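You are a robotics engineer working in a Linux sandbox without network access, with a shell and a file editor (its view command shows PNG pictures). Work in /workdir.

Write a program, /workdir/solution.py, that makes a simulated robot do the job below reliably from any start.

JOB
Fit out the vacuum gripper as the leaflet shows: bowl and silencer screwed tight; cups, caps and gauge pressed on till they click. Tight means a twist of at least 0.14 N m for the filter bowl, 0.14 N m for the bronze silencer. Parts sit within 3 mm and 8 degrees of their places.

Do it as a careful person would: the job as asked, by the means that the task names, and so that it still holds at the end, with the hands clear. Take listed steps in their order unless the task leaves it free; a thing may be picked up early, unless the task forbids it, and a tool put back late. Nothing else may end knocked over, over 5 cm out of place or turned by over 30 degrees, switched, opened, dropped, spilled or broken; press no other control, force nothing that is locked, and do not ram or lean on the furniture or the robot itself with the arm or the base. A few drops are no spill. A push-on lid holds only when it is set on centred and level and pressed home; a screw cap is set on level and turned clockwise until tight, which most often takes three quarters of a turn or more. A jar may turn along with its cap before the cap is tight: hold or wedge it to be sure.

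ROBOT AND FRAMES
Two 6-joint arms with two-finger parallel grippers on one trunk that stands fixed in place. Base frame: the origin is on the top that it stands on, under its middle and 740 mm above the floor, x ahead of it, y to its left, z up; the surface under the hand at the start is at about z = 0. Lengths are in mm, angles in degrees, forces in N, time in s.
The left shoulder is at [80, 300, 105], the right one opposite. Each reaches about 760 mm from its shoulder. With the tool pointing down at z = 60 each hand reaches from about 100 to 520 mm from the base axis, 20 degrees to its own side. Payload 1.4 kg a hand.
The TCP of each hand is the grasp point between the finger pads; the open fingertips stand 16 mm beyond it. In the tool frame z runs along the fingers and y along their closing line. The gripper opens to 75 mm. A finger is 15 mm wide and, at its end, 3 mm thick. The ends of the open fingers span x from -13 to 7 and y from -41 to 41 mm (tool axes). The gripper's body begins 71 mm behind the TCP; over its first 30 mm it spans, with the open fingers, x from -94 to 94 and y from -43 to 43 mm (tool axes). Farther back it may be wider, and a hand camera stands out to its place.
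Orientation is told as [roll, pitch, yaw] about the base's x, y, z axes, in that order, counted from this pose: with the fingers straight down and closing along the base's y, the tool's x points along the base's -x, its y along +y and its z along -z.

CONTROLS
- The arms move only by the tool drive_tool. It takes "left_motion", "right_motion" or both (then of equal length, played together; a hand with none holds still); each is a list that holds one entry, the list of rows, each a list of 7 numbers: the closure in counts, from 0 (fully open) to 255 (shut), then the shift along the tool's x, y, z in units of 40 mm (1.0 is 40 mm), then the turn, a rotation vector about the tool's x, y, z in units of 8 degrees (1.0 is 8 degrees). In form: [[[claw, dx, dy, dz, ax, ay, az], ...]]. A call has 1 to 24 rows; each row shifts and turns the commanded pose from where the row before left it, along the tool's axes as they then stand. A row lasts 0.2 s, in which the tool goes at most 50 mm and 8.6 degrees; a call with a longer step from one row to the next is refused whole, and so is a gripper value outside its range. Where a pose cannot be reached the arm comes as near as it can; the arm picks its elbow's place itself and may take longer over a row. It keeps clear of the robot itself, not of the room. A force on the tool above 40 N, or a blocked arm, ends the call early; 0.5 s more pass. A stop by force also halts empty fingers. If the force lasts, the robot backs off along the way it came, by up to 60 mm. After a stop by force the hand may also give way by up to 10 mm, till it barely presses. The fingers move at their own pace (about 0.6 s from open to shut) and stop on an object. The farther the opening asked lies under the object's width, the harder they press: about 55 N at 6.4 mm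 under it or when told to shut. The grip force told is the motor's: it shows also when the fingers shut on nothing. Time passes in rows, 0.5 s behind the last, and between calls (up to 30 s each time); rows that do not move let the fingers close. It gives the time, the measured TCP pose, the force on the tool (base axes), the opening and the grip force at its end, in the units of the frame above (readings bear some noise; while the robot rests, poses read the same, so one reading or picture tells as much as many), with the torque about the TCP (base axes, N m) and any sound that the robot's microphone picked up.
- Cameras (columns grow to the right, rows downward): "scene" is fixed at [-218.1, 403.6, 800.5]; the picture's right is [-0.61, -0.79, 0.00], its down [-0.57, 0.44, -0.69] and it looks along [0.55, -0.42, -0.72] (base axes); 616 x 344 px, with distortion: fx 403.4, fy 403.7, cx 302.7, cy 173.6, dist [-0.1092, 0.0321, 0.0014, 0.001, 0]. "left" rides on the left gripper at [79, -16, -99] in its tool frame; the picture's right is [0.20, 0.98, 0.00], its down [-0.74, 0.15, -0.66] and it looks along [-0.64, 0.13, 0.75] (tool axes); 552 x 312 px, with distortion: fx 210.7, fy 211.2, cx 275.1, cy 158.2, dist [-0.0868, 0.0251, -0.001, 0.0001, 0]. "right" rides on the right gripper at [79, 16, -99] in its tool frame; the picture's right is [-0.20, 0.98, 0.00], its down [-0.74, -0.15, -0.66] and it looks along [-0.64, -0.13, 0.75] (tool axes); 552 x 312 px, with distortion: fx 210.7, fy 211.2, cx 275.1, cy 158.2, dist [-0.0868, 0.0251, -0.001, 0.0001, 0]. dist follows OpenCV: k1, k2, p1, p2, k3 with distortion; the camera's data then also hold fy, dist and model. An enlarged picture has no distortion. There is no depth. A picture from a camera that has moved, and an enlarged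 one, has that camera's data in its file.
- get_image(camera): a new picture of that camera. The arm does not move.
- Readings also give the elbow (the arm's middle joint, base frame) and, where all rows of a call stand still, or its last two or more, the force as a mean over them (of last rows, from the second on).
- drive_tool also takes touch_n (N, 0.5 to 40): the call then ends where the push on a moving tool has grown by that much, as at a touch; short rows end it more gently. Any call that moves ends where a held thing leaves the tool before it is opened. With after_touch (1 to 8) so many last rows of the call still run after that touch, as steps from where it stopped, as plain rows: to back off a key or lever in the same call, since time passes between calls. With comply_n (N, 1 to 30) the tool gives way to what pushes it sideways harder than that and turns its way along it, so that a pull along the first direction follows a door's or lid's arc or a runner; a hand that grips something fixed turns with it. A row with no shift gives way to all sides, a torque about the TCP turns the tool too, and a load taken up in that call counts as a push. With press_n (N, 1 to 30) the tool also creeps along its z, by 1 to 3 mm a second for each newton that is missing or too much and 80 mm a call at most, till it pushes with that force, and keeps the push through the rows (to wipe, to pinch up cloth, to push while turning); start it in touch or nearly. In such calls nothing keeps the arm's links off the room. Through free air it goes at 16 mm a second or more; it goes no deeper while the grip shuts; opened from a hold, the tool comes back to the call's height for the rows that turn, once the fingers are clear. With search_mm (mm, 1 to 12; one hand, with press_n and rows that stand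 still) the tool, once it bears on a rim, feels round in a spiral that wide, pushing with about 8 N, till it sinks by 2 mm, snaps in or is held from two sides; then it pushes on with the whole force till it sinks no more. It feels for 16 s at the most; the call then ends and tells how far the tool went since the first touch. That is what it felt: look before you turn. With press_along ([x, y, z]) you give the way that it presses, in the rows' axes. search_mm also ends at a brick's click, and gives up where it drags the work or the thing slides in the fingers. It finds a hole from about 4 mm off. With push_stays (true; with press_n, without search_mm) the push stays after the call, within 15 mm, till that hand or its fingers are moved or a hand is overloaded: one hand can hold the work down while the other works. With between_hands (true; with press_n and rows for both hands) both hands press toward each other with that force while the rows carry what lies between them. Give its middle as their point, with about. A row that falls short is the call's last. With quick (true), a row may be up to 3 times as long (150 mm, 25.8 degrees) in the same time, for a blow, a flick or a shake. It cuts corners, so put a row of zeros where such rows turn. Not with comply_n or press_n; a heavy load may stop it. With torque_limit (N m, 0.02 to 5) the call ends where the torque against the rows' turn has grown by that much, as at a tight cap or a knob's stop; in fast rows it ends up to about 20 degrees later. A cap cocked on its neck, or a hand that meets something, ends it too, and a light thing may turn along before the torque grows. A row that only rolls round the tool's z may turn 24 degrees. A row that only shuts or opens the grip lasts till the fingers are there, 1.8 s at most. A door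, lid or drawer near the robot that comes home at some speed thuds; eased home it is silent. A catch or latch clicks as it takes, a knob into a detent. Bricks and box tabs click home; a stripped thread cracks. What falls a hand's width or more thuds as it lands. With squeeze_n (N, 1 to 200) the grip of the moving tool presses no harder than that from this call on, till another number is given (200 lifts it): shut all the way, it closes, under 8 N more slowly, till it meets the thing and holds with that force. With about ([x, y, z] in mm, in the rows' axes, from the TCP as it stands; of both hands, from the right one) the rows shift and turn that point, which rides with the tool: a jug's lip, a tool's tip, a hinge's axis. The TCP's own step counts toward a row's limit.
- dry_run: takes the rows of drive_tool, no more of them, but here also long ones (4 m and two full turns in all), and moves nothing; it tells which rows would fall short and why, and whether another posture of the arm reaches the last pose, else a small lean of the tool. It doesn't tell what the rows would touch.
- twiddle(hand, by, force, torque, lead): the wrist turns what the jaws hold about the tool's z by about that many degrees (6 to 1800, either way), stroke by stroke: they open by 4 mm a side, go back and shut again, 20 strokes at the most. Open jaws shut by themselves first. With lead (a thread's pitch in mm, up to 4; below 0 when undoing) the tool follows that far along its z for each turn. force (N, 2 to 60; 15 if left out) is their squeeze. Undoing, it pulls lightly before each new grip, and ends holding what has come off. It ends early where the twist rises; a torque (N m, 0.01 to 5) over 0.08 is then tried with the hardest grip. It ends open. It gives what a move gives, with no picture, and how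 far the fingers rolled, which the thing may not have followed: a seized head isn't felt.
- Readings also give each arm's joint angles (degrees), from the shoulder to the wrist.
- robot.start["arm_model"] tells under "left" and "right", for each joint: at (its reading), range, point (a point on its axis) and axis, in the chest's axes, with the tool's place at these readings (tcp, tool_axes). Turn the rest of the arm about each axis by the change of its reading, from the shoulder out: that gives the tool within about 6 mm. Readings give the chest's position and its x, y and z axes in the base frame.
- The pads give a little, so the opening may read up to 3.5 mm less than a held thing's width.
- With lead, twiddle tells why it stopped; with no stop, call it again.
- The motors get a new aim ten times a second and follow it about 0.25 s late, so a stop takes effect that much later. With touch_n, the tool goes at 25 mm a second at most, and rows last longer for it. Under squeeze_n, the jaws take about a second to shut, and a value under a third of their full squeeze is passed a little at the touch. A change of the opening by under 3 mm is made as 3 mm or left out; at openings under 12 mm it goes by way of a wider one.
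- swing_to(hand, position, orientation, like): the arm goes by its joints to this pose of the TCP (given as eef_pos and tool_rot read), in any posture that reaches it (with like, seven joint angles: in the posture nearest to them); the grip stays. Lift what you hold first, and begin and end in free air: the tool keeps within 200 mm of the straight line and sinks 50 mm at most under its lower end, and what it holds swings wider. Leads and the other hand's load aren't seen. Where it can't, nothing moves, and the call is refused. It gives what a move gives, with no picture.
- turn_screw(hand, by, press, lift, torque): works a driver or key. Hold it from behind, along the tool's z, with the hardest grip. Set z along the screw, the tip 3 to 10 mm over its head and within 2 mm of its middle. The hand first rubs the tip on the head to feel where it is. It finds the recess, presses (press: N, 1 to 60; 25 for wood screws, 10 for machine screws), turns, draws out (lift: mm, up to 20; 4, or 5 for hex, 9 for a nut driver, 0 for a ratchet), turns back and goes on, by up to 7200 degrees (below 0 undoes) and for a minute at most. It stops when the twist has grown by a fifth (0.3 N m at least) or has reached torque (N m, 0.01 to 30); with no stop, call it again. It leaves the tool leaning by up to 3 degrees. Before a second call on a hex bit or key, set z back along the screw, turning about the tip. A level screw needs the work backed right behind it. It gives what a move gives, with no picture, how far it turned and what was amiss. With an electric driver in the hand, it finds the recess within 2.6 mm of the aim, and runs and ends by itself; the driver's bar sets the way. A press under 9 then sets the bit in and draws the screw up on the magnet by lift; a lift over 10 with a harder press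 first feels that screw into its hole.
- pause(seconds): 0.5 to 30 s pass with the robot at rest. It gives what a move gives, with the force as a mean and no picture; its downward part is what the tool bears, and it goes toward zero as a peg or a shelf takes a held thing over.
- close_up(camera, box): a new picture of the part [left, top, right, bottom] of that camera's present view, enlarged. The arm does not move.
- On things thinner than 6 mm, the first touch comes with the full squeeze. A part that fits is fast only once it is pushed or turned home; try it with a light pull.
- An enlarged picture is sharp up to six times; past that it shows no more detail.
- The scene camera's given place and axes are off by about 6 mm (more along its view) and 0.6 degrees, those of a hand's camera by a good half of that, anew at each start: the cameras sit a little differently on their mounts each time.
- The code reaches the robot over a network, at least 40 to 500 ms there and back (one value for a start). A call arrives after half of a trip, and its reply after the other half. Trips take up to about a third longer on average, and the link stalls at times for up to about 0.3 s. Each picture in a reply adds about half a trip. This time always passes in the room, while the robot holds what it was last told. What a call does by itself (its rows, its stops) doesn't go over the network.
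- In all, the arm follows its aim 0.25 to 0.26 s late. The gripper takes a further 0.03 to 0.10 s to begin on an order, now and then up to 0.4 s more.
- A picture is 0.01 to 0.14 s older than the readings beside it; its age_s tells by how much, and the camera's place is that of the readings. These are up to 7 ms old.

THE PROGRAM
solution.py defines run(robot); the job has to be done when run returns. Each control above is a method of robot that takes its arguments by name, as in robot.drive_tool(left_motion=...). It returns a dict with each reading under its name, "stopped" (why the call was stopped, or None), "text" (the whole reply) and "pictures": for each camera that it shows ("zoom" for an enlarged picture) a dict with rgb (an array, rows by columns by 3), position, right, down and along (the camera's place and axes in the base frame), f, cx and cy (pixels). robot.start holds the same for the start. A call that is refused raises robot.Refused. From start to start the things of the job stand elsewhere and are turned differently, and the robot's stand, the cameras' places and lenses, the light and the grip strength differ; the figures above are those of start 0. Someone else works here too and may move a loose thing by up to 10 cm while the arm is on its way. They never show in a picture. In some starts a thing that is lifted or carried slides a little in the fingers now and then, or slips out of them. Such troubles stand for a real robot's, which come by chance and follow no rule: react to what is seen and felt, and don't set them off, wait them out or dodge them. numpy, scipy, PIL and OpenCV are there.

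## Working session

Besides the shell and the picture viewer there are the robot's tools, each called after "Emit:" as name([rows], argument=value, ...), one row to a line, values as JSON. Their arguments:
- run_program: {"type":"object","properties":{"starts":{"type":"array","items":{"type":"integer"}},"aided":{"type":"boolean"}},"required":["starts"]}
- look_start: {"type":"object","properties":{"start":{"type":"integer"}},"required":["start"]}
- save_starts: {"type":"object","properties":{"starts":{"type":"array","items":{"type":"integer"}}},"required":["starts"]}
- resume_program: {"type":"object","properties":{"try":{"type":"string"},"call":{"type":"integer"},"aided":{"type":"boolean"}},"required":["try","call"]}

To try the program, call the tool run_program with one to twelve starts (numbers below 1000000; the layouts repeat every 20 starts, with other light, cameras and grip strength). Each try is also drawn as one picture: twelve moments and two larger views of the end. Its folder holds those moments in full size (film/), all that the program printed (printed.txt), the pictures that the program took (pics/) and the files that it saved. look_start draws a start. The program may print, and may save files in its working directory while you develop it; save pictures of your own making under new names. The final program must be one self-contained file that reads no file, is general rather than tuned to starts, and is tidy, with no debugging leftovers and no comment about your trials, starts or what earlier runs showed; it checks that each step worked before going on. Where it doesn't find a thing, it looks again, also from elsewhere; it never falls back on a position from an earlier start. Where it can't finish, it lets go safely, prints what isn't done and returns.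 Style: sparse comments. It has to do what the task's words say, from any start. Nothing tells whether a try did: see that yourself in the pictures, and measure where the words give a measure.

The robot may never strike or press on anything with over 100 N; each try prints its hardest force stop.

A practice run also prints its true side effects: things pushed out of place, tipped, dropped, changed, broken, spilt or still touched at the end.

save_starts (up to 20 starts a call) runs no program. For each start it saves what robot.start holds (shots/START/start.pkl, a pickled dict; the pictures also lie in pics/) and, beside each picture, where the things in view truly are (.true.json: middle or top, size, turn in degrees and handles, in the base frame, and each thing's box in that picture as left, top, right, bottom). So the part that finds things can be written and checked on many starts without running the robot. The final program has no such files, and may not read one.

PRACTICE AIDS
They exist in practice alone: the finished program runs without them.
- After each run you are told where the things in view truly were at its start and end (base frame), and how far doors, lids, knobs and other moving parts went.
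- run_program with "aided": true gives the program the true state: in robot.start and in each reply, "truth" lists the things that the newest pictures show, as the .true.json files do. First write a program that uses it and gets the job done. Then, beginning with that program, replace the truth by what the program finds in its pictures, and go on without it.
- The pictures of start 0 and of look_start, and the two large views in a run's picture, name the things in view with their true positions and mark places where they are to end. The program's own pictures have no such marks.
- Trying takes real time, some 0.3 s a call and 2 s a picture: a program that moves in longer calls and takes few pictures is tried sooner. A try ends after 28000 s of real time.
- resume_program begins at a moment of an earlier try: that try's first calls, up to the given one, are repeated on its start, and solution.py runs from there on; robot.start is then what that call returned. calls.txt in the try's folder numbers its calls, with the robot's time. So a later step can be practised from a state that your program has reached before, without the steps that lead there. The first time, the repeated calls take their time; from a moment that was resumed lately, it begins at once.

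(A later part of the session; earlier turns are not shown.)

```bash
cd /workdir; cat src/d_arm.py src/e_plan.py
```

```text
# ---------------------------------------------------------------- arms

ROW_UNITS = np.array([40, 40, 40, 8, 8, 8])
HIGH = np.array([0, 10, 65, 75, 90, 0])


class Trouble(Exception):
    """A step has not worked; the weight tells how much patience that costs."""

    def __init__(self, why, weight=1):
        super().__init__(why)
        self.weight = weight


def hand_points(width, camera_y):
    """Points on the outside of fingers, gripper body, wrist and camera, in the tool frame."""
    points = []
    for z, back, thick in [(16, -6, 3), (8, -12, 4.5), (0, -19, 6), (-11, -30, 8), (-22, -41, 13),
                           (-33, -54, 18), (-42, -75, 24), (-50, -97, 31), (-65, -97, 31)]:
        points += [(x, side * (width / 2 + t), z) for x in np.linspace(back, 7, 2 + int((7 - back) / 14))
                   for t in (0, thick) for side in (-1, 1)]
    points += [(x, y, z) for x in (-95, -60, -25, 10) for y in (-48, -16, 16, 48) for z in (-60, -90)]
    points += [(-44 + 33 * np.cos(t), 33 * np.sin(t), z) for t in np.arange(6) * np.pi / 3 for z in (-130, -180, -230)]
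    points += [(x, camera_y + y, z) for x, z in [(30, -112), (55, -108), (70, -104), (87, -89), (101, -106), (84, -122)]
               for y in (-22, 0, 22)]
    return np.array(points, float)


def apart(A, B):
    """How much tool poses differ, a degree counting as nearly two mm."""
    return norm((A - B)[..., :3, :] * [70, 70, 70, 1], axis=(-2, -1))


def lowest(tools, points):
    return (tools[:, 2, :3] @ points.T).min(1) + tools[:, 2, 3]


def clearance(tools, points, things, most=45):
    """Least distance of the points, carried by each tool pose, from the table and the things."""
    P = (points @ tools[:, :3, :3].transpose(0, 2, 1) + tools[:, None, :3, 3]).reshape(-1, 3)
    least = np.minimum(P[:, 2] + np.tile(4 * (points[:, 2] > -25), len(tools)), most)
    order = np.argsort(P[:, 2])
    x, y, z = P[order].T.copy()
    for shape, T in things:
        middle, half = move(T, shape.centre), abs(T[:3, :3]) @ shape.half + most
        n = np.searchsorted(z, middle[2] + half[2])
        near = order[:n][(abs(x[:n] - middle[0]) < half[0]) & (abs(y[:n] - middle[1]) < half[1])]
        if len(near):
            least[near] = np.minimum(least[near], shape.distance((P[near] - T[:3, 3]) @ T[:3, :3]))
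    return least.reshape(len(tools), len(points)).min(1)


class Chain:
    """Kinematics of one arm, for many postures at once. Points in the arm's upright plane are complex numbers."""

    def __init__(self, model, chest):
        used = [0, 1, 3, 4, 5, 6]
        self.limits = np.array(model['range'])[used]
        points, axes = np.array(model['point'])[used] + chest, unit(np.array(model['axis'])[used])
        tool = pose(np.array(model['tcp']) + chest, Rot.from_matrix(np.array(model['tool_axes']).T).as_matrix())
        wrist = points[5] + axes[5] * ((points[4] - points[5]) @ axes[5])
        self.base, self.wrist = points[0] * [1, 1, 0], move(inv(tool), wrist)
        outward = unit((wrist - self.base) * [1, 1, 0]) + 1j * Z
        joints = (np.array([*points[1:4], wrist]) - self.base) @ outward
        self.shoulder, (self.upper, self.fore) = joints[0], abs(np.diff(joints[:3]))
        self.hand = (joints[3] - joints[2]) * np.exp(-1j * np.angle(1j * (tool[:3, 2] @ outward)))
        self.signs = np.sign([axes[0, 2], 1, 1, 1, axes[4] @ outward.real, -axes[5] @ tool[:3, 2]])
        self.zero = np.array(model['at'])[used] - self.signs * self.angles(tool[None])[0][0]

    def angles(self, T):
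        wrist = T[:, :3, 3] + T[:, :3, :3] @ self.wrist - self.base
        heading = np.arctan2(wrist[:, 1], wrist[:, 0])
        R = rolled(2, -heading) @ T[:, :3, :3] * [-1, 1, -1]
        pitch, yaw, roll = np.arctan2(R[:, 0, 2], R[:, 2, 2]), -np.arcsin(R[:, 1, 2].clip(-1, 1)), np.arctan2(R[:, 1, 0], R[:, 1, 1])
        span = norm(wrist[:, :2], axis=1) + 1j * wrist[:, 2] - self.hand * np.exp(-1j * pitch) - self.shoulder
        cos = (abs(span) ** 2 - self.upper ** 2 - self.fore ** 2) / (2 * self.upper * self.fore)
        bend = np.arccos(cos.clip(-1, 1))
        rise = -np.angle(span / (self.upper + self.fore * np.exp(-1j * bend)))
        return np.degrees(np.c_[heading, rise, bend, pitch - rise - bend, yaw, roll]), abs(cos) < .995

    def forward(self, q):
        """Tool poses, and how far the hand stands out from each of the three joints that bear it."""
        a = np.radians(self.signs * (np.atleast_2d(q) - self.zero))
        pitches = np.cumsum(a[:, 1:4], 1)
        links = [self.upper, self.fore, self.hand] * np.exp(-1j * pitches)
        wrist = self.shoulder + links.sum(1)
        R = rolled(1, pitches[:, 2]) @ rolled(0, a[:, 4]) @ rolled(2, a[:, 5]) * [-1, 1, -1]
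        T = np.tile(np.eye(4), (len(a), 1, 1))
        T[:, :3, :3] = rolled(2, a[:, 0]) @ R
        T[:, :3, 3] = self.base + np.c_[wrist.real * np.cos(a[:, 0]), wrist.real * np.sin(a[:, 0]), wrist.imag] - T[:, :3, :3] @ self.wrist
        return T, np.cumsum(links.real[:, ::-1], 1)[:, ::-1] + 35 * R[:, 0, 2:]

    def inverse(self, T):
        """Postures for the tool poses, and which of them are within the arm's length."""
        angles, within = self.angles(np.reshape(T, (-1, 4, 4)))
        return self.zero + self.signs * angles, within


class Calibration:
    """What the readings get wrong, learnt from pictures.

    The state holds the manifold's place (x, y, yaw) and, for each arm, six joint offsets,
    the sag of three joints and the six errors of the camera's mount.
    """
    SLOTS = {'left': slice(3, 18), 'right': slice(18, 33)}

    def __init__(self):
        self.x = np.r_[0, 0, 0, 2 * ([0] * 6 + [.4, .9, .7] + [0] * 6)].astype(float)
        self.x[0] = 350
        self.cov = np.diag(np.r_[20, 20, 3, 2 * ([1.2, 1.2, 1.5, 2.5, 2.5, 2.5] + [.4] * 3 + [3.5] * 3 + [.25] * 3)] ** 2)

    def manifold(self, x=None):
        x = self.x if x is None else x
        return pose((x[0], x[1], DECK), spin(Z * x[2]))

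    def slopes(self, misfit, x):
        here = misfit(x)
        return here, np.array([misfit(x + e) - here for e in np.eye(len(x)) * 1e-3]).T * 1e3

    def update(self, misfit, noise):
        x = self.x
        for _ in range(2):
            here, H = self.slopes(misfit, x)
            gain = self.cov @ H.T @ inv(H @ self.cov @ H.T + noise)
            x = self.x - gain @ (here + H @ (self.x - x))
        self.x, self.cov = x, self.cov - gain @ H @ self.cov


class Arm:
    def __init__(self, robot, side, calibration):
        self.robot, self.side, self.calibration = robot, side, calibration
        self.chain = Chain(robot.start['arm_model'][side], np.array(robot.start['chest position']))
        self.opening, self.held, self.hold, self.snapped = 75., None, None, False
        self.random = np.random.default_rng(0)
        self.take(robot.start)
        self.command, self.free_lag, self.refused = self.read, Z * 0, []
        self.nominal_mount = inv(self.read) @ View(robot.start['pictures'][side]).T

    def take(self, reply):
        self.reply = reply
        self.read = pose(reply[self.side + '_eef_pos'], tool_axes(*reply[self.side + '_tool_rot']))
        self.q = self.chain.inverse(self.read)[0][0]
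        self.width = reply[self.side + '_width']
        self.force, self.torque = np.array(reply[self.side + '_wrist_force']), np.array(reply[self.side + '_torque'])
        self.snapped |= 'snap' in reply['text'] or 'click' in reply['text']
        return reply

    def holding(self):
        return self.held is not None and self.width > .45 * self.held.kind.width

    def points(self, width):
        return hand_points(width, self.nominal_mount[1, 3])

    def heading(self, point):
        return np.degrees(np.arctan2(*(point - self.chain.base)[1::-1]))

    def errors(self, x):
        return (self.calibration.x if x is None else x)[Calibration.SLOTS[self.side]]

    def joint_errors(self, q, x=None):
        e = self.errors(x)
        return e[:6] + np.pad(self.chain.forward(q)[1] / 300 * e[6:9], ((0, 0), (1, 2)))

    def true_tools(self, q, x=None):
        return self.chain.forward(q + self.joint_errors(q, x))[0]

    def tool(self, x=None):
        return self.true_tools(self.q, x)[0]

    def mount(self, x=None):
        return self.nominal_mount @ twist(self.errors(x)[9:])

    def eyes(self, tools):
        return np.reshape(tools @ self.mount(), (-1, 4, 4))[:, :3, 3]

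    def postures(self, tools):
        """Joint readings that put the true tool at these poses, and their margins."""
        true, within = self.chain.inverse(tools)
        q = true - self.joint_errors(true - self.joint_errors(true))
        room = np.minimum(q - self.chain.limits[:, 0], self.chain.limits[:, 1] - q).min(1)
        return q, np.where(within, room, -90)

    def look(self, zoom, point=None):
        """A picture around a point of the tool frame, with the fingers masked."""
        whole = self.robot.start['pictures'][self.side]
        size = np.array(np.shape(whole['rgb'])[1::-1])
        Q = move(inv(self.mount()), Z * 16. if point is None else point)
        half = size / 2 / zoom
        middle = np.clip(Q[:2] / max(Q[2], 1) * whole['f'] + [whole['cx'], whole['cy']], half, size - half)
        box = [int(round(v)) for v in (*(middle - half), *(middle + half))]
        view = View(self.robot.close_up(camera=self.side, box=box)['pictures']['zoom'])
        view.T = self.tool() @ self.mount()
        self.mask_hand(view, self.width)
        return view

    def mask_hand(self, view, width):
        for points in [(piece + Y * width / 2) * [1, side, 1] for piece in FINGER for side in (-1, 1)] + [PALM]:
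            view.masked |= view.hull(view.pixel(move(inv(self.mount()), points)), view.f / 130)

    def rows(self, reads, start=None):
        start = self.chain.forward(self.q)[0][0] if start is None else start
        claw = float(np.clip(255 * (1 - self.opening / 75), 0, 255))
        steps = [twist_of(inv(a) @ b) for a, b in zip([start, *reads], reads)]
        return [[claw, *map(float, step / ROW_UNITS)] for step in steps]

    def drive(self, rows, **options):
        """Plays the rows; True if all of them were done."""
        for i in range(0, len(rows), 24):
            reply = self.take(self.robot.drive_tool(**{self.side + '_motion': [rows[i:i + 24]]}, **options))
            if reply['stopped'] or 'out of reach' in reply['text']:
                self.command = self.read
                return False
            for row in rows[i:i + 24]:
                self.command = self.command @ twist(np.array(row[1:]) * ROW_UNITS)
        return True

    def lag(self):
        """How far the tool is from where it was sent; it grows with the push on it."""
        return self.read[:3, 3] - self.command[:3, 3]

    def wait(self, rows=1, **options):
        return self.drive(self.rows(self.chain.forward(np.tile(self.q, (rows, 1)))[0]), **options)

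    def spread(self, opening, **options):
        self.opening = opening
        return self.wait(**options)

    def line(self, goal, step=12., turn=4., **options):
        start, end = self.chain.forward(np.vstack([self.q, self.postures(goal)[0]]))[0]
        way = twist_of(inv(start) @ end)
        n = int(max(norm(way[:3]) / step, norm(way[3:]) / turn)) + 1
        return self.drive(self.rows([blend(start, end, (i + 1) / n) for i in range(n)] + [end]), **options)

    def settle(self, goal, within, slack, tries=4):
        """Corrects till the tool is within so many mm of the goal, sideways and in height."""
        for k in range(tries):
            error = goal[:3, 3] - self.tool()[:3, 3]
            if norm(error[:2]) < within and abs(error[2]) < slack and norm(twist_of(inv(self.tool()) @ goal)[3:]) < 1:
                break
            if not self.line(blend(self.tool(), goal, .7 if k else .9), 6., 2.):
                return False
        return True

    def foot(self, site):
        return (inv(site) @ self.tool() @ self.hold)[:3, 3]

    def steer(self, site, shift, step=5.):
        """Shifts the held part in the site's axes and brings its axis nearer to the site's."""
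        T = self.tool() @ self.hold
        R = spin(.6 * spin_of(turn_onto(T[:3, 2], site[:3, 2]))) @ T[:3, :3]
        return self.line(pose(T[:3, 3] + site[:3, :3] @ shift, R) @ inv(self.hold), step)

    def centre(self, site, height, within, slack):
        """Brings the held part's foot to this height over the site, and notes the lag in free air."""
        for _ in range(6):
            error = self.foot(site) - Z * height
            if norm(error[:2]) < within and abs(error[2]) < slack:
                break
            self.steer(site, -.7 * error)
        self.free_lag = self.lag()

    def pressed(self):
        return (self.lag() - self.free_lag)[2]

    def lower(self, site, height, give):
        """Steers the held part down over the site till its foot is at the height or it snaps in.

        False if the arm gives that many mm before, or the foot strays."""
        for _ in range(40):
            foot, pressed = self.foot(site), self.pressed()
            if self.snapped or norm(foot[:2]) > 3.5:
                break
            if foot[2] < height:
                return True
            step = (give - pressed) / 2 if pressed > 4 else (foot[2] - height - 6) / 2
            if pressed > give or self.force[2] > 33:
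                break
            if not self.steer(site, np.r_[-.6 * foot[:2] * (pressed < 4), -np.clip(step, 2.5, 8)]):
                break
        return self.snapped

    def turn(self, site, degrees, step=7.5, **options):
        """Turns the tool about the site's axis."""
        n = int(abs(degrees) / step) + 1
        tools = np.array([site @ pose(R=spin(Z * degrees * min(i + 1, n) / n)) @ inv(site) @ self.tool() for i in range(n + 1)])
        return self.drive(self.rows(self.chain.forward(self.postures(tools)[0])[0]), **options)

    def unload(self, rise=0):
        """Takes the push off the tool by sending it to where it is."""
        goal = shifted(self.read, Z * rise - self.free_lag)
        n = int(norm(goal[:3, 3] - self.command[:3, 3]) / 10) + 1
        self.drive(self.rows([blend(self.command, goal, (i + 1) / n) for i in range(n)] + [goal], self.command))

    def rise(self, height, step=12.):
        """Straight up, leaning the tool where the wrist would not allow that."""
        self.line(self.true_tools(self.raised(self.q, height))[0], step)

    def raised(self, q, height):
        T = shifted(self.true_tools(q)[0], Z * height)
        outward = unit((T[:3, 3] - self.chain.base) * [1, 1, 0])
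        leaned = [pose(T[:3, 3], spin(np.cross(outward, Z) * lean) @ T[:3, :3]) for lean in range(0, 50, 3)]
        postures, margin = self.postures(np.array(leaned))
        return postures[np.argmax(margin > 2)] if margin.max() > 2 else q

    def path(self, corners, pace):
        """Postures along straight lines in joint space, a row's length apart and eased at both ends."""
        dense = np.vstack([np.linspace(a, b, 40) for a, b in zip(corners, corners[1:])])
        T = self.chain.forward(dense)[0]
        turns = norm(spin_of(T[:-1, :3, :3].transpose(0, 2, 1) @ T[1:, :3, :3]), axis=1)
        length = np.r_[0, np.cumsum(np.maximum(norm(np.diff(T[:, :3, 3], axis=0), axis=1) / pace, turns / 7.) + 1e-6)]
        n = int(length[-1]) + 3
        steps = np.minimum(1, np.minimum(np.arange(1, n + 1) / 2, np.arange(n, 0, -1) / 3))
        at = np.cumsum(steps) / steps.sum() * length[-1]
        return np.array([np.interp(at, length, joint) for joint in dense.T]).T

    def allowed(self, path, beyond):
        some = np.array([*path[np.linspace(0, len(path) - 1, min(24 - len(beyond), len(path))).round().astype(int)], *beyond])
        reply = self.robot.dry_run(**{self.side + '_motion': [self.rows(self.chain.forward(some)[0])]})
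        return 'would fall short' not in reply['text']

    def route(self, goal, beyond, points, things):
        """A way through free air to the goal posture, from where the postures beyond are allowed too; or None.

        It keeps above loose things, which may have moved."""
        ends = self.true_tools(np.array([self.q, goal]))
        room, low = np.minimum(clearance(ends, points, things), 12), lowest(ends, points)

        def free(a, b):
            tools = self.true_tools(self.path([a, b], 12.))
            away = apart(tools[:, None], ends)
            aside = norm(tools[:, None, :2, 3] - ends[:, :2, 3], axis=2)
            return ((lowest(tools, points) > np.minimum(62, (low - 12 + .7 * aside).min(1))).all()
                    and (clearance(tools, points, things) > np.minimum(20, (room - 3 + away / 6).min(1))).all())

        random = self.random
        mixed = self.q + (goal - self.q) * random.integers(0, 3, (80, 6)) / 2
        mixed += random.uniform(0, 1, (80, 1)) * [0, 1, 1, 1, 1, 0] * (HIGH - mixed) + random.normal(0, [12, 4, 4, 8, 8, 15], (80, 6))
        mixed = mixed.clip(self.chain.limits[:, 0] + 4, self.chain.limits[:, 1] - 4)
        nodes = np.array([self.q, goal] + [self.raised(q, height) for q in (self.q, goal) for height in (20, 45, 75, 120)]
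                         + list(mixed[clearance(self.true_tools(mixed), points, things) > 25]))
        tools = self.true_tools(nodes)
        lengths, checked = 30 + apart(tools[:, None], tools) + norm(nodes[:, None] - nodes, axis=2), set()
        while True:
            before = dijkstra(lengths, indices=0, return_predecessors=True)[1]
            way = [1]
            while way[0] > 0:
                way.insert(0, before[way[0]])
            if way[0] < 0:
                return None
            legs = list(zip(way, way[1:]))
            for a, b in legs:
                if (a, b) not in checked and not free(nodes[a], nodes[b]):
                    break
                checked.add((a, b))
            else:
                path = self.path(nodes[way], 32.)
                if self.allowed(path, beyond):
                    return path
                a, b = max(legs, key=lambda leg: lengths[leg])
                if not self.allowed(np.array([goal]), beyond):
                    return None
            lengths[a, b] = lengths[b, a] = np.inf

    def follow(self, path):
        reads = self.chain.forward(path)[0]
        fading = np.clip(1 - np.arange(1, len(path) + 1) / 6, 0, 1)
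        offset = twist_of(inv(self.read) @ self.command)
        return self.drive(self.rows([T @ twist(offset * s) for T, s in zip(reads, fading)], self.command))


# ---------------------------------------------------------------- planning

LEANS = (0, 7, 14, 21, 28)
TURNS = np.array([pose(R=spin(Z * turn)) for turn in range(0, 360, 10)])
HARD = 60
Grasp = namedtuple('Grasp', 'cost part arm tool hold opening')


def rate(arm, tools, rise, opening, things):
    """A cost for each tool pose, low where it and the pose above it are roomy and well in reach."""
    cost = np.full(len(tools), 1e4)
    i = np.flatnonzero((tools[:, 2, 2] < -.45) & (abs(tools[:, 2, 1]) < .2))
    both = np.stack([tools[i], pose(Z * rise) @ tools[i]], 1)
    q, margin = arm.postures(both.reshape(-1, 4, 4))
    margin = margin.reshape(-1, 2).min(1)
    room = np.zeros(len(i))
    room[margin > 1] = clearance(both[margin > 1].reshape(-1, 4, 4), arm.points(opening), things, 30).reshape(-1, 2).min(1)
    cost[i] = 40 / np.maximum(room - 1.5, .01) + 30 / np.maximum(margin - 1, .01) + abs(q[::2, 5]) / 100
    for tool in arm.refused:
        cost[apart(tools, tool) < 35] += 2 * HARD
    return cost


class Planner:
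    """Finds the cheapest way for a part to its place: straight there, or by way of the table."""

    def __init__(self, bench, part, place):
        self.arms, self.part, self.kind, self.things = bench.arms, part, part.kind, bench.obstacles(part)
        self.goal = bench.calibration.manifold() @ pose((*place, part.kind.seat))
        self.open, self.ajar = part.kind.width + 20, part.kind.width + 11
        self.known_stops = {}

    def mountings(self, arm, hold):
        """Tool poses all round the place, and their costs."""
        kind, tools, lean = self.kind, self.goal @ TURNS @ inv(hold), angle(hold[:3, 2], -Z)
        cost = rate(arm, tools, kind.clear - kind.seat + 10, self.ajar, self.things) + 100 * max(hold[0, 2] - .1, 0)
        if kind.screws:
            strokes = np.cumprod([np.roll(cost < HARD, k) for k in range(24)], 0).sum(0)
            return cost + 60 / np.maximum(strokes - 2, .1) + (lean / 4.5) ** 2, tools
        return cost + (lean / 9) ** 2, tools

    def spots(self, arms, count):
        """Free places on the table within reach of these arms, the best first."""
        grid = np.array([(x, y, 0.) for x in range(120, 480, 20) for y in range(-520, 521, 20)])
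        room = np.min([shape.distance(move(inv(T), grid + Z * 15)) for shape, T in self.things], 0)
        reach = np.max([abs(norm(grid - arm.chain.base, axis=1) - 320) for arm in arms], 0)
        merit = np.minimum(room, 90) - np.maximum(reach - 60, 0) / 2 - norm(grid - self.part.centre, axis=1) / 40
        merit[room < self.kind.shape.bound + 12] = -np.inf
        for _ in range(count):
            best = grid[merit.argmax()]
            merit[norm(grid - best, axis=1) < 45] = -np.inf
            yield best

    def stops(self, arm):
        """Poses in which this arm may leave the part on the table, with the cost of going on from there."""
        kind, upright = self.kind, self.part.standing
        rest, last, hold = min(((self.mountings(other, kind.hold(lean))[0].min(), other, kind.hold(lean))
                                for other in self.arms for lean in LEANS), key=lambda way: way[0])
        poses, costs = [], []
        for spot in [*self.spots((arm, last), 5), *self.spots((arm,), 0 if arm is last or upright else 3)]:
            around = pose(spot) @ TURNS
            again = rate(last, around @ inv(hold), kind.grip + 18, self.open, self.things).min()
            for tilt in kind.stands:
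                poses.append(around @ kind.resting(tilt))
                costs.append(np.full(len(around), rest + 10 + (again if upright else min(again, 25)) + abs(tilt) / 2))
            if not upright:
                holds = [kind.hold(lean) @ flip for lean in (-48, 58) for flip in TURNS[::18]]
                tools = np.vstack([around @ kind.resting(90) @ inv(other) for other in holds])
                again = np.min([rate(other, tools, kind.width + 14, self.open, self.things).reshape(4, -1) for other in self.arms], (0, 1))
                for tilt in (90, 108):
                    poses += [around @ kind.resting(tilt) @ flip for flip in TURNS[::18]]
                    costs += [rest + 45 + np.minimum(again, 40) + (tilt - 90) / 3] * 2
        return np.reshape(poses, (-1, 4, 4)), np.ravel(costs)

    def aside(self, arm, hold):
        """A last resort that suits any hold: the cost of leaving the part on the table just as it is held, and its pose."""
        tools = np.array([pose(spot, tool_axes(0, -lean, yaw)) for spot in self.spots((arm,), 4)
                          for yaw in range(0, 360, 20) for lean in (0, 25)])
        tools[:, 2, 3] += 5 - lowest(tools, np.vstack([arm.points(self.ajar), move(hold, self.kind.points)]))
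        cost = rate(arm, tools, 25, self.ajar, self.things)
        return 3 * HARD + cost.min(), tools[cost.argmin()] @ hold

    def onward(self, arm, hold, direct=True, limit=1e4):
        """The cheapest next move with the part in this hold: its cost and a pose on the table, or None to mount it."""
        best = self.mountings(arm, hold)[0].min() if direct else 1e4, None
        if min(best[0], limit) > 22:
            if arm not in self.known_stops:
                self.known_stops[arm] = self.stops(arm)
            poses, costs = self.known_stops[arm]
            i = np.flatnonzero(costs + 3 < min(best[0], limit))
            if len(i):
                costs = costs[i] + rate(arm, poses[i] @ inv(hold), 25, self.ajar, self.things)
                best = min(best, (costs.min(), poses[i[costs.argmin()]]), key=lambda way: way[0])
        if min(best[0], limit) > 3 * HARD:
            best = min(best, self.aside(arm, hold), key=lambda way: way[0])
        return best

    def best_grasp(self, arm, tools, holds, opening, extra):
        """The best of these ways to take the part: roomy, upright and with a clear view."""
        part, cost = self.part, rate(arm, tools, self.part.hover, opening, self.things)
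        eyes, free = arm.eyes(tools[cost < HARD]), cost < HARD
        cost = np.where(free, cost + extra + (np.degrees(np.arccos(-tools[:, 2, 2].clip(-1, 1))) / 18) ** 2, np.inf)
        cost[free] += 25 * part.unseen(eyes + Z * part.hover, self.things) + 10 * part.unseen(eyes, self.things)
        i = cost.argmin()
        return Grasp(cost[i], part, arm, tools[i], holds[i], opening)

    def pick(self):
        """The cheapest grasp by which the part gets to its place, or None."""
        grasps, best = [], None
        for arm in self.arms:
            for lean in (-28, -14) + LEANS if self.part.standing else range(-180, 180, 6):
                hold = self.kind.hold(lean)
                tools = self.part.T @ TURNS @ inv(hold)
                if tools[:, 2, 2].min() < -.45:
                    grasps.append(self.best_grasp(arm, tools, [hold] * len(tools), self.open, 40 * abs(tools[:, 2, 1])))
        for grasp in sorted(grasps, key=lambda grasp: grasp.cost):
            limit = best.cost - grasp.cost if best else 1e4
            if grasp.cost < np.inf and limit > 3:
                rest = self.onward(grasp.arm, grasp.hold, limit=limit)[0]
                best = grasp._replace(cost=grasp.cost + rest) if rest < limit else best
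        return best

    def rescue(self):
        """Any grasp that gets the part out of a tight spot, by its ends or askew if need be; or None."""
        T, kind, grasps = self.part.T, self.kind, []
        P = move(T, kind.points)
        along = move(T, np.linspace(Z * 4, Z * (kind.shape.height - 4), 5)[0 if kind.stands else 3:])
        depths = np.minimum(6, along[:, 2] - P[:, 2].min() - 4.5)
        for yaw in range(0, 360, 10):
            across = spin(Z * yaw) @ Y
            middles = along + np.outer(((P @ across).max() + (P @ across).min()) / 2 - along @ across, across)
            tools = np.array([pose(middle, tool_axes(0, lean, yaw)) @ pose(Z * (depth - 16))
                              for middle, depth in zip(middles, depths) if depth > 2 for lean in range(-45, 46, 9)])
            askew = 15 * abs(np.sin(2 * np.arccos(np.clip(across @ T[:3, 2], -1, 1))))
            grasps += [self.best_grasp(arm, tools, inv(tools) @ T, np.ptp(P @ across) + play, askew + 100 / play)
                       for arm in self.arms for play in (9, 18)]
        best = min(grasps, key=lambda grasp: grasp.cost)
        return best if best.cost < np.inf else None
```

```bash
cd /workdir; sed -n 1,340p src/f_job.py
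```

```text
# ---------------------------------------------------------------- the work

PARKED = np.array([-45, -5, 88, 72, 90, 0.])
TWIST, PATIENCE = .38, 40
SURE, LIKELY = 1.38, 1.1
ARM_BASE = [Box((-36, -100, 0), (36, 100, 3)), post(42, 0, 60, 1), post(55, 60, 150, 1), post(45, 150, 220, 1)]
ROBOT = [(shape, pose((60, y, 0))) for y in (-300, 300) for shape in ARM_BASE] + [(post(45, 0, 600, 1), pose())]
TABLE = np.array([(x, y, 10.) for x in range(40, 680, 25) for y in range(-625, 626, 25)])
DECK_SPOTS = np.array([(x, y, 0.) for x in range(-44, 45, 22) for y in range(-132, 133, 22)])
NEARBY = np.array([(x, y, 0.) for x in (-22, 0, 22) for y in (-22, 0, 22)])
VANTAGES = np.array([(heading, shoulder, 90 - shoulder, 80, *wrist) for heading in range(-50, 101, 15)
                     for shoulder in (-20, 0, 20) for wrist in ((50, 105), (130, -105))], float)


class Part:
    """A part and its pose; `stuck` tells that it needs a new grasp."""

    def __init__(self, kind, T):
        self.kind, self.T, self.stuck = kind, T, False

    @property
    def centre(self):
        return move(self.T, self.kind.shape.centre)

    @property
    def standing(self):
        return self.T[2, 2] > .98

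    @property
    def leaning(self):
        return min(abs(angle(self.T[:3, 2], Z) - tilt) for tilt in self.kind.rests) > 2

    @property
    def hover(self):
        """How far over its grasp the fingertips are well clear of it."""
        return 18 + (self.kind.grip if self.standing else np.ptp(move(self.T, self.kind.points)[:, 2]) - 4)

    def unseen(self, eyes, things):
        """The share of it that the things hide from each of the eyes."""
        P = move(self.T, self.kind.points[::3])
        return hidden(np.tile(P, (len(eyes), 1)), np.repeat(eyes, len(P), 0), things).reshape(len(eyes), len(P)).mean(1)


class Fingers:
    centre, bound = Z * 0, 0

    def __init__(self, width):
        self.width = width

    def edges(self, eye):
        return finger_outline(self.width)


class Bench:
    def __init__(self, robot):
        self.robot = robot
        self.calibration = Calibration()
        self.arms = [Arm(robot, side, self.calibration) for side in ('left', 'right')]
        self.loose, self.fitted, self.lost_at = [], [], []
        self.leaflet = self.stand = None

    def assembly(self):
        return MANIFOLD + [(part.kind.shape, part.T) for part in self.fitted]

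    def obstacles(self, but=None):
        W = self.calibration.manifold()
        things = [(LEAFLET, self.leaflet), (STAND, self.stand)] + [(shape, W @ T) for shape, T in MANIFOLD + FEET]
        things += [(part.kind.bulk, W @ part.T) for part in self.fitted]
        things += [(part.kind.bulk, part.T) for part in self.loose if part is not but]
        return ROBOT + [thing for thing in things if thing[1] is not None]

    def hand(self, arm):
        if arm.held is None:
            return arm.points(arm.opening)
        return np.vstack([arm.points(arm.width), move(arm.hold, arm.held.kind.points)])

    def travel(self, arm, goal, beyond=()):
        path = arm.route(goal, beyond, self.hand(arm), self.obstacles())
        if path is not None and not arm.follow(path):
            raise Trouble('stopped on the way')
        return path is not None

    def park(self, arm):
        return abs(arm.q - PARKED).max() < 8 or self.travel(arm, PARKED)

    def go(self, arm, posture, beyond=()):
        return all(self.park(other) for other in self.arms if other is not arm) and self.travel(arm, posture, beyond)

    def reach(self, arm, tool, height):
        """Goes to a height above the tool pose, and makes sure that the arm may go on to it."""
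        near = np.array([shifted(tool, d) for d in (Z * height, X * 5, Y * 5, -X * 5, -Y * 5)])
        postures, margin = arm.postures(near)
        if not self.go(arm, postures[0], postures[margin > .5]):
            arm.refused.append(tool)
            raise Trouble('no free way', .25)

    # ------------------------------------------------------------ seeing with a hand camera

    def sight_fingers(self, arm):
        view = arm.look(2, Z * 2.)
        view.masked[:] = 0
        fit = Fit(view, [(Fingers(arm.width), pose())], inv(arm.mount()), freedoms(3.5, .25, arm.mount()[:3, 3])).solve()
        if fit.share > .6:
            N = freedoms(.4, .1)
            self.calibration.update(lambda x: twist_of(arm.mount(x) @ fit.M), N @ N.T + 4 * fit.spread())

    def sight_manifold(self, arm, view):
        """Fits the manifold in the arm's view and learns from it; None if it doesn't show."""
        known = self.calibration
        M = inv(view.T) @ known.manifold()
        covers = [(part.kind.shape, inv(known.manifold()) @ part.T) for part in self.loose]
        if arm.held:
            covers.append((arm.held.kind.shape, inv(known.manifold()) @ arm.tool() @ arm.hold))

        def misfit(x, M):
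            return twist_of(inv(M) @ inv(arm.tool(x) @ arm.mount(x)) @ known.manifold(x))

        H, N = known.slopes(lambda x: misfit(x, M), known.x)[1], freedoms(1.5, .3, inv(M)[:3, 3])
        fit = Fit(view, self.assembly(), M, np.linalg.cholesky(H @ known.cov @ H.T + N @ N.T), covers)
        if view.shows(view.trace(M, *fit.outline())[0]).sum() < 200:
            return None
        fit = fit.solve(2)
        if fit.share < .53 or fit.count < 150:
            return None
        N = freedoms(.5, .12, inv(fit.M)[:3, 3])
        known.update(lambda x: misfit(x, fit.M), N @ N.T + 9 * fit.spread())
        view.T = arm.tool() @ arm.mount()
        return fit

    def sight_loose(self, view, part, spread):
        shape, lying = part.kind.shape, abs(part.T[2, 2]) < .9
        covers = [(s, inv(part.T) @ T) for s, T in self.obstacles(part)]
        turns = 2 + spread if part.leaning else [.5, .5, (2 + spread / 2) * lying]
        free = freedoms([spread, spread, 2.5], turns, shape.centre, part.T[:3, :3].T)
        fit = Fit(view, [(shape, pose())], inv(view.T) @ part.T, free, covers).solve()
        if fit.share < .5 or fit.count < 40:
            return False
        seen = view.T @ fit.M
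        R = spin(Z * spin_of(seen[:3, :3] @ part.T[:3, :3].T)) @ part.T[:3, :3]
        part.T = seen if part.leaning else pose(move(seen, shape.centre) - R @ shape.centre, R)
        return True

    def sight_placed(self, arm, kind, place):
        """How high over the manifold a part sits on this place, or None."""
        self.sight_manifold(arm, arm.look(1.5))
        T = pose((*place, kind.seat + 1))
        M = inv(arm.tool() @ arm.mount()) @ self.calibration.manifold() @ T
        view = arm.look(2.5, move(arm.mount() @ M, kind.shape.centre))
        covers = [(shape, inv(T) @ other) for shape, other in self.assembly()]
        fit = Fit(view, [(kind.shape, pose())], M, freedoms([.8, .8, 3.5], [1, 1, 0]), covers).solve()
        return (T @ inv(M) @ fit.M)[2, 3] if fit.share > .5 else None

    def sight_held(self, arm):
        """Measures how the part sits in the fingers, in which it may have swung round."""
        shape, closing = arm.held.kind.shape, arm.hold[1, :3]
        view = arm.look(np.clip(110 / shape.bound / 1.6, 2.4, 4.5), move(arm.hold, shape.centre))
        squashed = pose(R=np.eye(3) - np.outer(closing, closing) * max(0, 1 - (arm.width + 3.4) / arm.held.kind.width))
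        best, least = None, .45
        for swing in (0, 16, -16, 32, -32, 48, -48):
            hold = pose(Z * 4, spin(Y * swing)) @ shifted(arm.hold, -Z * 4)
            shift, turn = ([3.5, 1.5, 3.5], [5, 5, 0]) if swing else ([1.5, .8, 2], [1, 3, 0])
            free = freedoms(shift, turn, move(inv(hold), Z * 8.), hold[:3, :3].T)
            fit = Fit(view, [(shape, squashed)], inv(arm.mount()) @ hold, free).solve()
            if fit.share > least + .1 * bool(swing) and fit.count > 30:
                best, least = fit, fit.share - .1 * bool(swing)
            if least > .6:
                break
        if best:
            arm.hold = arm.mount() @ best.M
        return best is not None

    def learn_arm(self, arm):
        """Looks at the manifold from close by with the wrist at three angles."""
        side = np.sign(arm.chain.base[1])
        middle = move(self.calibration.manifold(), Y * 50 * side)
        back = unit((arm.chain.base - middle) * [1, 1, 0])
        for roll in (0, -60 * side, 50 * side):
            axes = [tool_axes(0, -lean, arm.heading(middle) + roll) for lean in (10, 20, 30)]
            tools = [pose(middle + back * off + R @ unit(arm.mount()[:3, 3]) * 110, R) for off in range(0, 200, 35) for R in axes]
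            for q, margin in zip(*arm.postures(np.array(tools))):
                if margin > 3 and self.go(arm, q):
                    self.sight_manifold(arm, arm.look(1.4))
                    break

    # ------------------------------------------------------------ surveying

    def overlook(self, wanted, most, points=TABLE):
        """Yields views from above, each from where a hand sees most of the points still wanted."""
        things, stations = self.obstacles(), []
        for arm in self.arms:
            view = View(self.robot.start['pictures'][arm.side])
            arm.mask_hand(view, 12)
            view.masked = cv2.dilate(view.masked, np.ones((25, 25)), borderValue=1, borderType=cv2.BORDER_CONSTANT)
            tools = arm.true_tools(VANTAGES)
            for q, tool, room in zip(VANTAGES, tools, clearance(tools, arm.points(12), things)):
                view.T = tool @ arm.mount()
                seen = view.shows(view.project(points)) & (unit(view.T[:3, 3] - points)[:, 2] > .75)
                if room > 40 and wanted @ seen > 0:
                    seen[seen] = ~hidden(points[seen], view.T[:3, 3], [thing for thing in things if thing[0].bound > 50])
                    stations.append((arm, q, seen))
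        for _ in range(most):
            gains = [wanted @ seen / (1 + abs(q - arm.q).sum() / 900) for arm, q, seen in stations]
            arm, q, seen = stations.pop(int(np.argmax(gains)))
            wanted[seen] *= .03
            arm.opening = 12
            if self.go(arm, q):
                yield arm, arm.look(1)

    def find_manifold(self):
        known, views = self.calibration, []
        for arm, view in self.overlook(1. * (abs(TABLE[:, 0] - 350) < 110) * (abs(TABLE[:, 1]) < 300), 8):
            views = views[-2:] + [view]
            place, score = locate_manifold(views)
            if score > .45:
                x, cov, T = known.x, known.cov, view.T
                tries = []
                for turn in (0, -180):
                    known.x, known.cov, view.T = np.r_[place + [0, 0, turn], x[3:]], cov, T
                    fit = self.sight_manifold(arm, view)
                    tries.append((fit.score if fit else 0, known.x, known.cov))
                score, known.x, known.cov = max(tries, key=lambda t: t[0])
                if score:
                    return
        raise Trouble('it is not in sight', 10)

    def find_leaflet(self):
        views = []
        for arm, view in self.overlook(1. * (abs(TABLE[:, 0] - 560) < 70) * (abs(TABLE[:, 1]) < 420), 5):
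            self.sight_manifold(arm, view)
            self.mask_known(view)
            views.append(view)
            T, score = locate_leaflet(views)
            self.leaflet = T if score > .4 else None
            if score > .72:
                return

    def mask_known(self, view):
        for shape, T in self.obstacles():
            if shape is STAND and GAUGE in self.missing():
                continue
            Q = move(inv(view.T) @ T, hull_points(shape))
            if Q[:, 2].max() > 30:
                Q[:, 2] = np.maximum(Q[:, 2], 30)
                view.masked |= view.hull(view.pixel(Q), 3 * view.f / Q[:, 2].mean() + 1)

    def mask_around_deck(self, view):
        """Masks the fitted parts, and the manifold's rim and sides."""
        deck = self.calibration.manifold()
        for part in self.fitted:
            view.masked |= view.hull(view.project(move(deck @ part.T, part.kind.points)), 2)
        top = move(deck, PLATE.corners[1::2])
        body = view.hull(view.project(np.vstack([top, top - Z * DECK])), 4)
        view.masked |= body > cv2.erode(view.hull(view.project(top)), np.ones((7, 7)))

    def missing(self):
        present = [part.kind for part in self.loose + self.fitted + [arm.held for arm in self.arms if arm.held]]
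        return [kind for kind in KINDS if present.count(kind) < len(kind.places)] + [None] * (self.stand is None)

    def enrol(self, found, least):
        for score, kind, T in sorted(found, key=lambda f: -f[0]):
            if kind is None and score > least - .2 and self.stand is None:
                self.stand = T
            elif kind and score > least and kind in self.missing():
                part = Part(kind, T)
                if all(norm(part.centre - other.centre) > 15 for other in self.loose):
                    self.loose.append(part)

    def second_look(self, view, spots):
        """Missing parts as they may be after a fall: leaning on something, or showing no colour of their own."""
        kinds = [kind for kind in self.missing() if kind]
        if len(kinds) > 3:
            return []
        found = [make_out(view, kind, spots, self.obstacles()) for kind in kinds if kind in LIGHT_KINDS]
        return found + recognise(view, [kind for kind in kinds if kind not in LIGHT_KINDS], spots[0, 2], leaning=True)

    def survey(self, wanted, most, fallen=False):
        """Looks closely at whatever on the table is not yet known, till nothing is missing."""
        doubtful = []
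        for arm, view in self.overlook(wanted, most):
            self.sight_manifold(arm, view)
            odd = ~tint_maps(view)['table']
            self.mask_known(view)
            for u, area in blobs(view, odd & (view.masked == 0), 90):
                spot = view.ground(u, 15)
                if area > 12000 or not view.shows(u[None])[0] or norm(TABLE - spot, axis=1).min() > 25:
                    continue
                if min(shape.distance(move(inv(T), spot)) for shape, T in ROBOT) < 12:
                    continue
                if unit(view.T[:3, 3] - spot)[2] < .7:
                    around = norm(TABLE - spot, axis=1) < 30
                    wanted[around] = np.minimum(8 * wanted[around], 8)
                    continue
                near = arm.look(4, move(inv(arm.tool()), spot))
                self.mask_known(near)
                found = recognise(near, self.missing())
                self.enrol(found, SURE)
                if fallen:
                    found += self.second_look(near, spot * [1, 1, 0] + NEARBY)
                    self.enrol(found, SURE)
                doubtful += found
                self.mask_known(view)
                if not self.missing():
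                    return
        self.enrol(doubtful, LIKELY)

    def search_deck(self):
        """Looks for missing parts that have fallen onto the manifold; light ones show there only by their edges."""
        doubtful = []
        for arm, view in self.overlook(np.ones(len(DECK_SPOTS)), 3, move(self.calibration.manifold(), DECK_SPOTS + Z)):
            self.sight_manifold(arm, view)
            deck = self.calibration.manifold()
            for y in (-100, 0, 100):
                near = arm.look(2.5, move(inv(arm.tool()) @ deck, Y * y))
                self.mask_around_deck(near)
                found = recognise(near, [kind for kind in self.missing() if kind and kind not in LIGHT_KINDS], DECK)
                found += self.second_look(near, move(deck, DECK_SPOTS[abs(DECK_SPOTS[:, 1] - y) < 60]))
                doubtful += [(score, kind, T) for score, kind, T in found
                             if score and PLATE.distance(move(inv(deck) @ T, kind.shape.centre) * [1, 1, 0]) <= 0]
                self.enrol(doubtful, SURE)
                if not any(self.missing()):
                    return
        self.enrol(doubtful, LIKELY + .1)

    # ------------------------------------------------------------ handling

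    def lose(self, part, *why):
        self.loose = [other for other in self.loose if other is not part]
        self.lost_at.append(part.centre)
        if part.kind is GAUGE:
            self.stand = None
        raise Trouble(*why)

    def confirm(self, arm, part):
        """Looks at the part and its neighbours from close by."""
        view = arm.look(1.7, move(inv(arm.tool()), part.centre))
        self.sight_manifold(arm, view)
        if not self.sight_loose(view, part, 7):
            self.lose(part, 'it is no longer where it was')
        for other in self.loose:
            if other is not part and norm(other.centre - part.centre) < 90 and view.shows(view.project(other.centre[None]))[0]:
```

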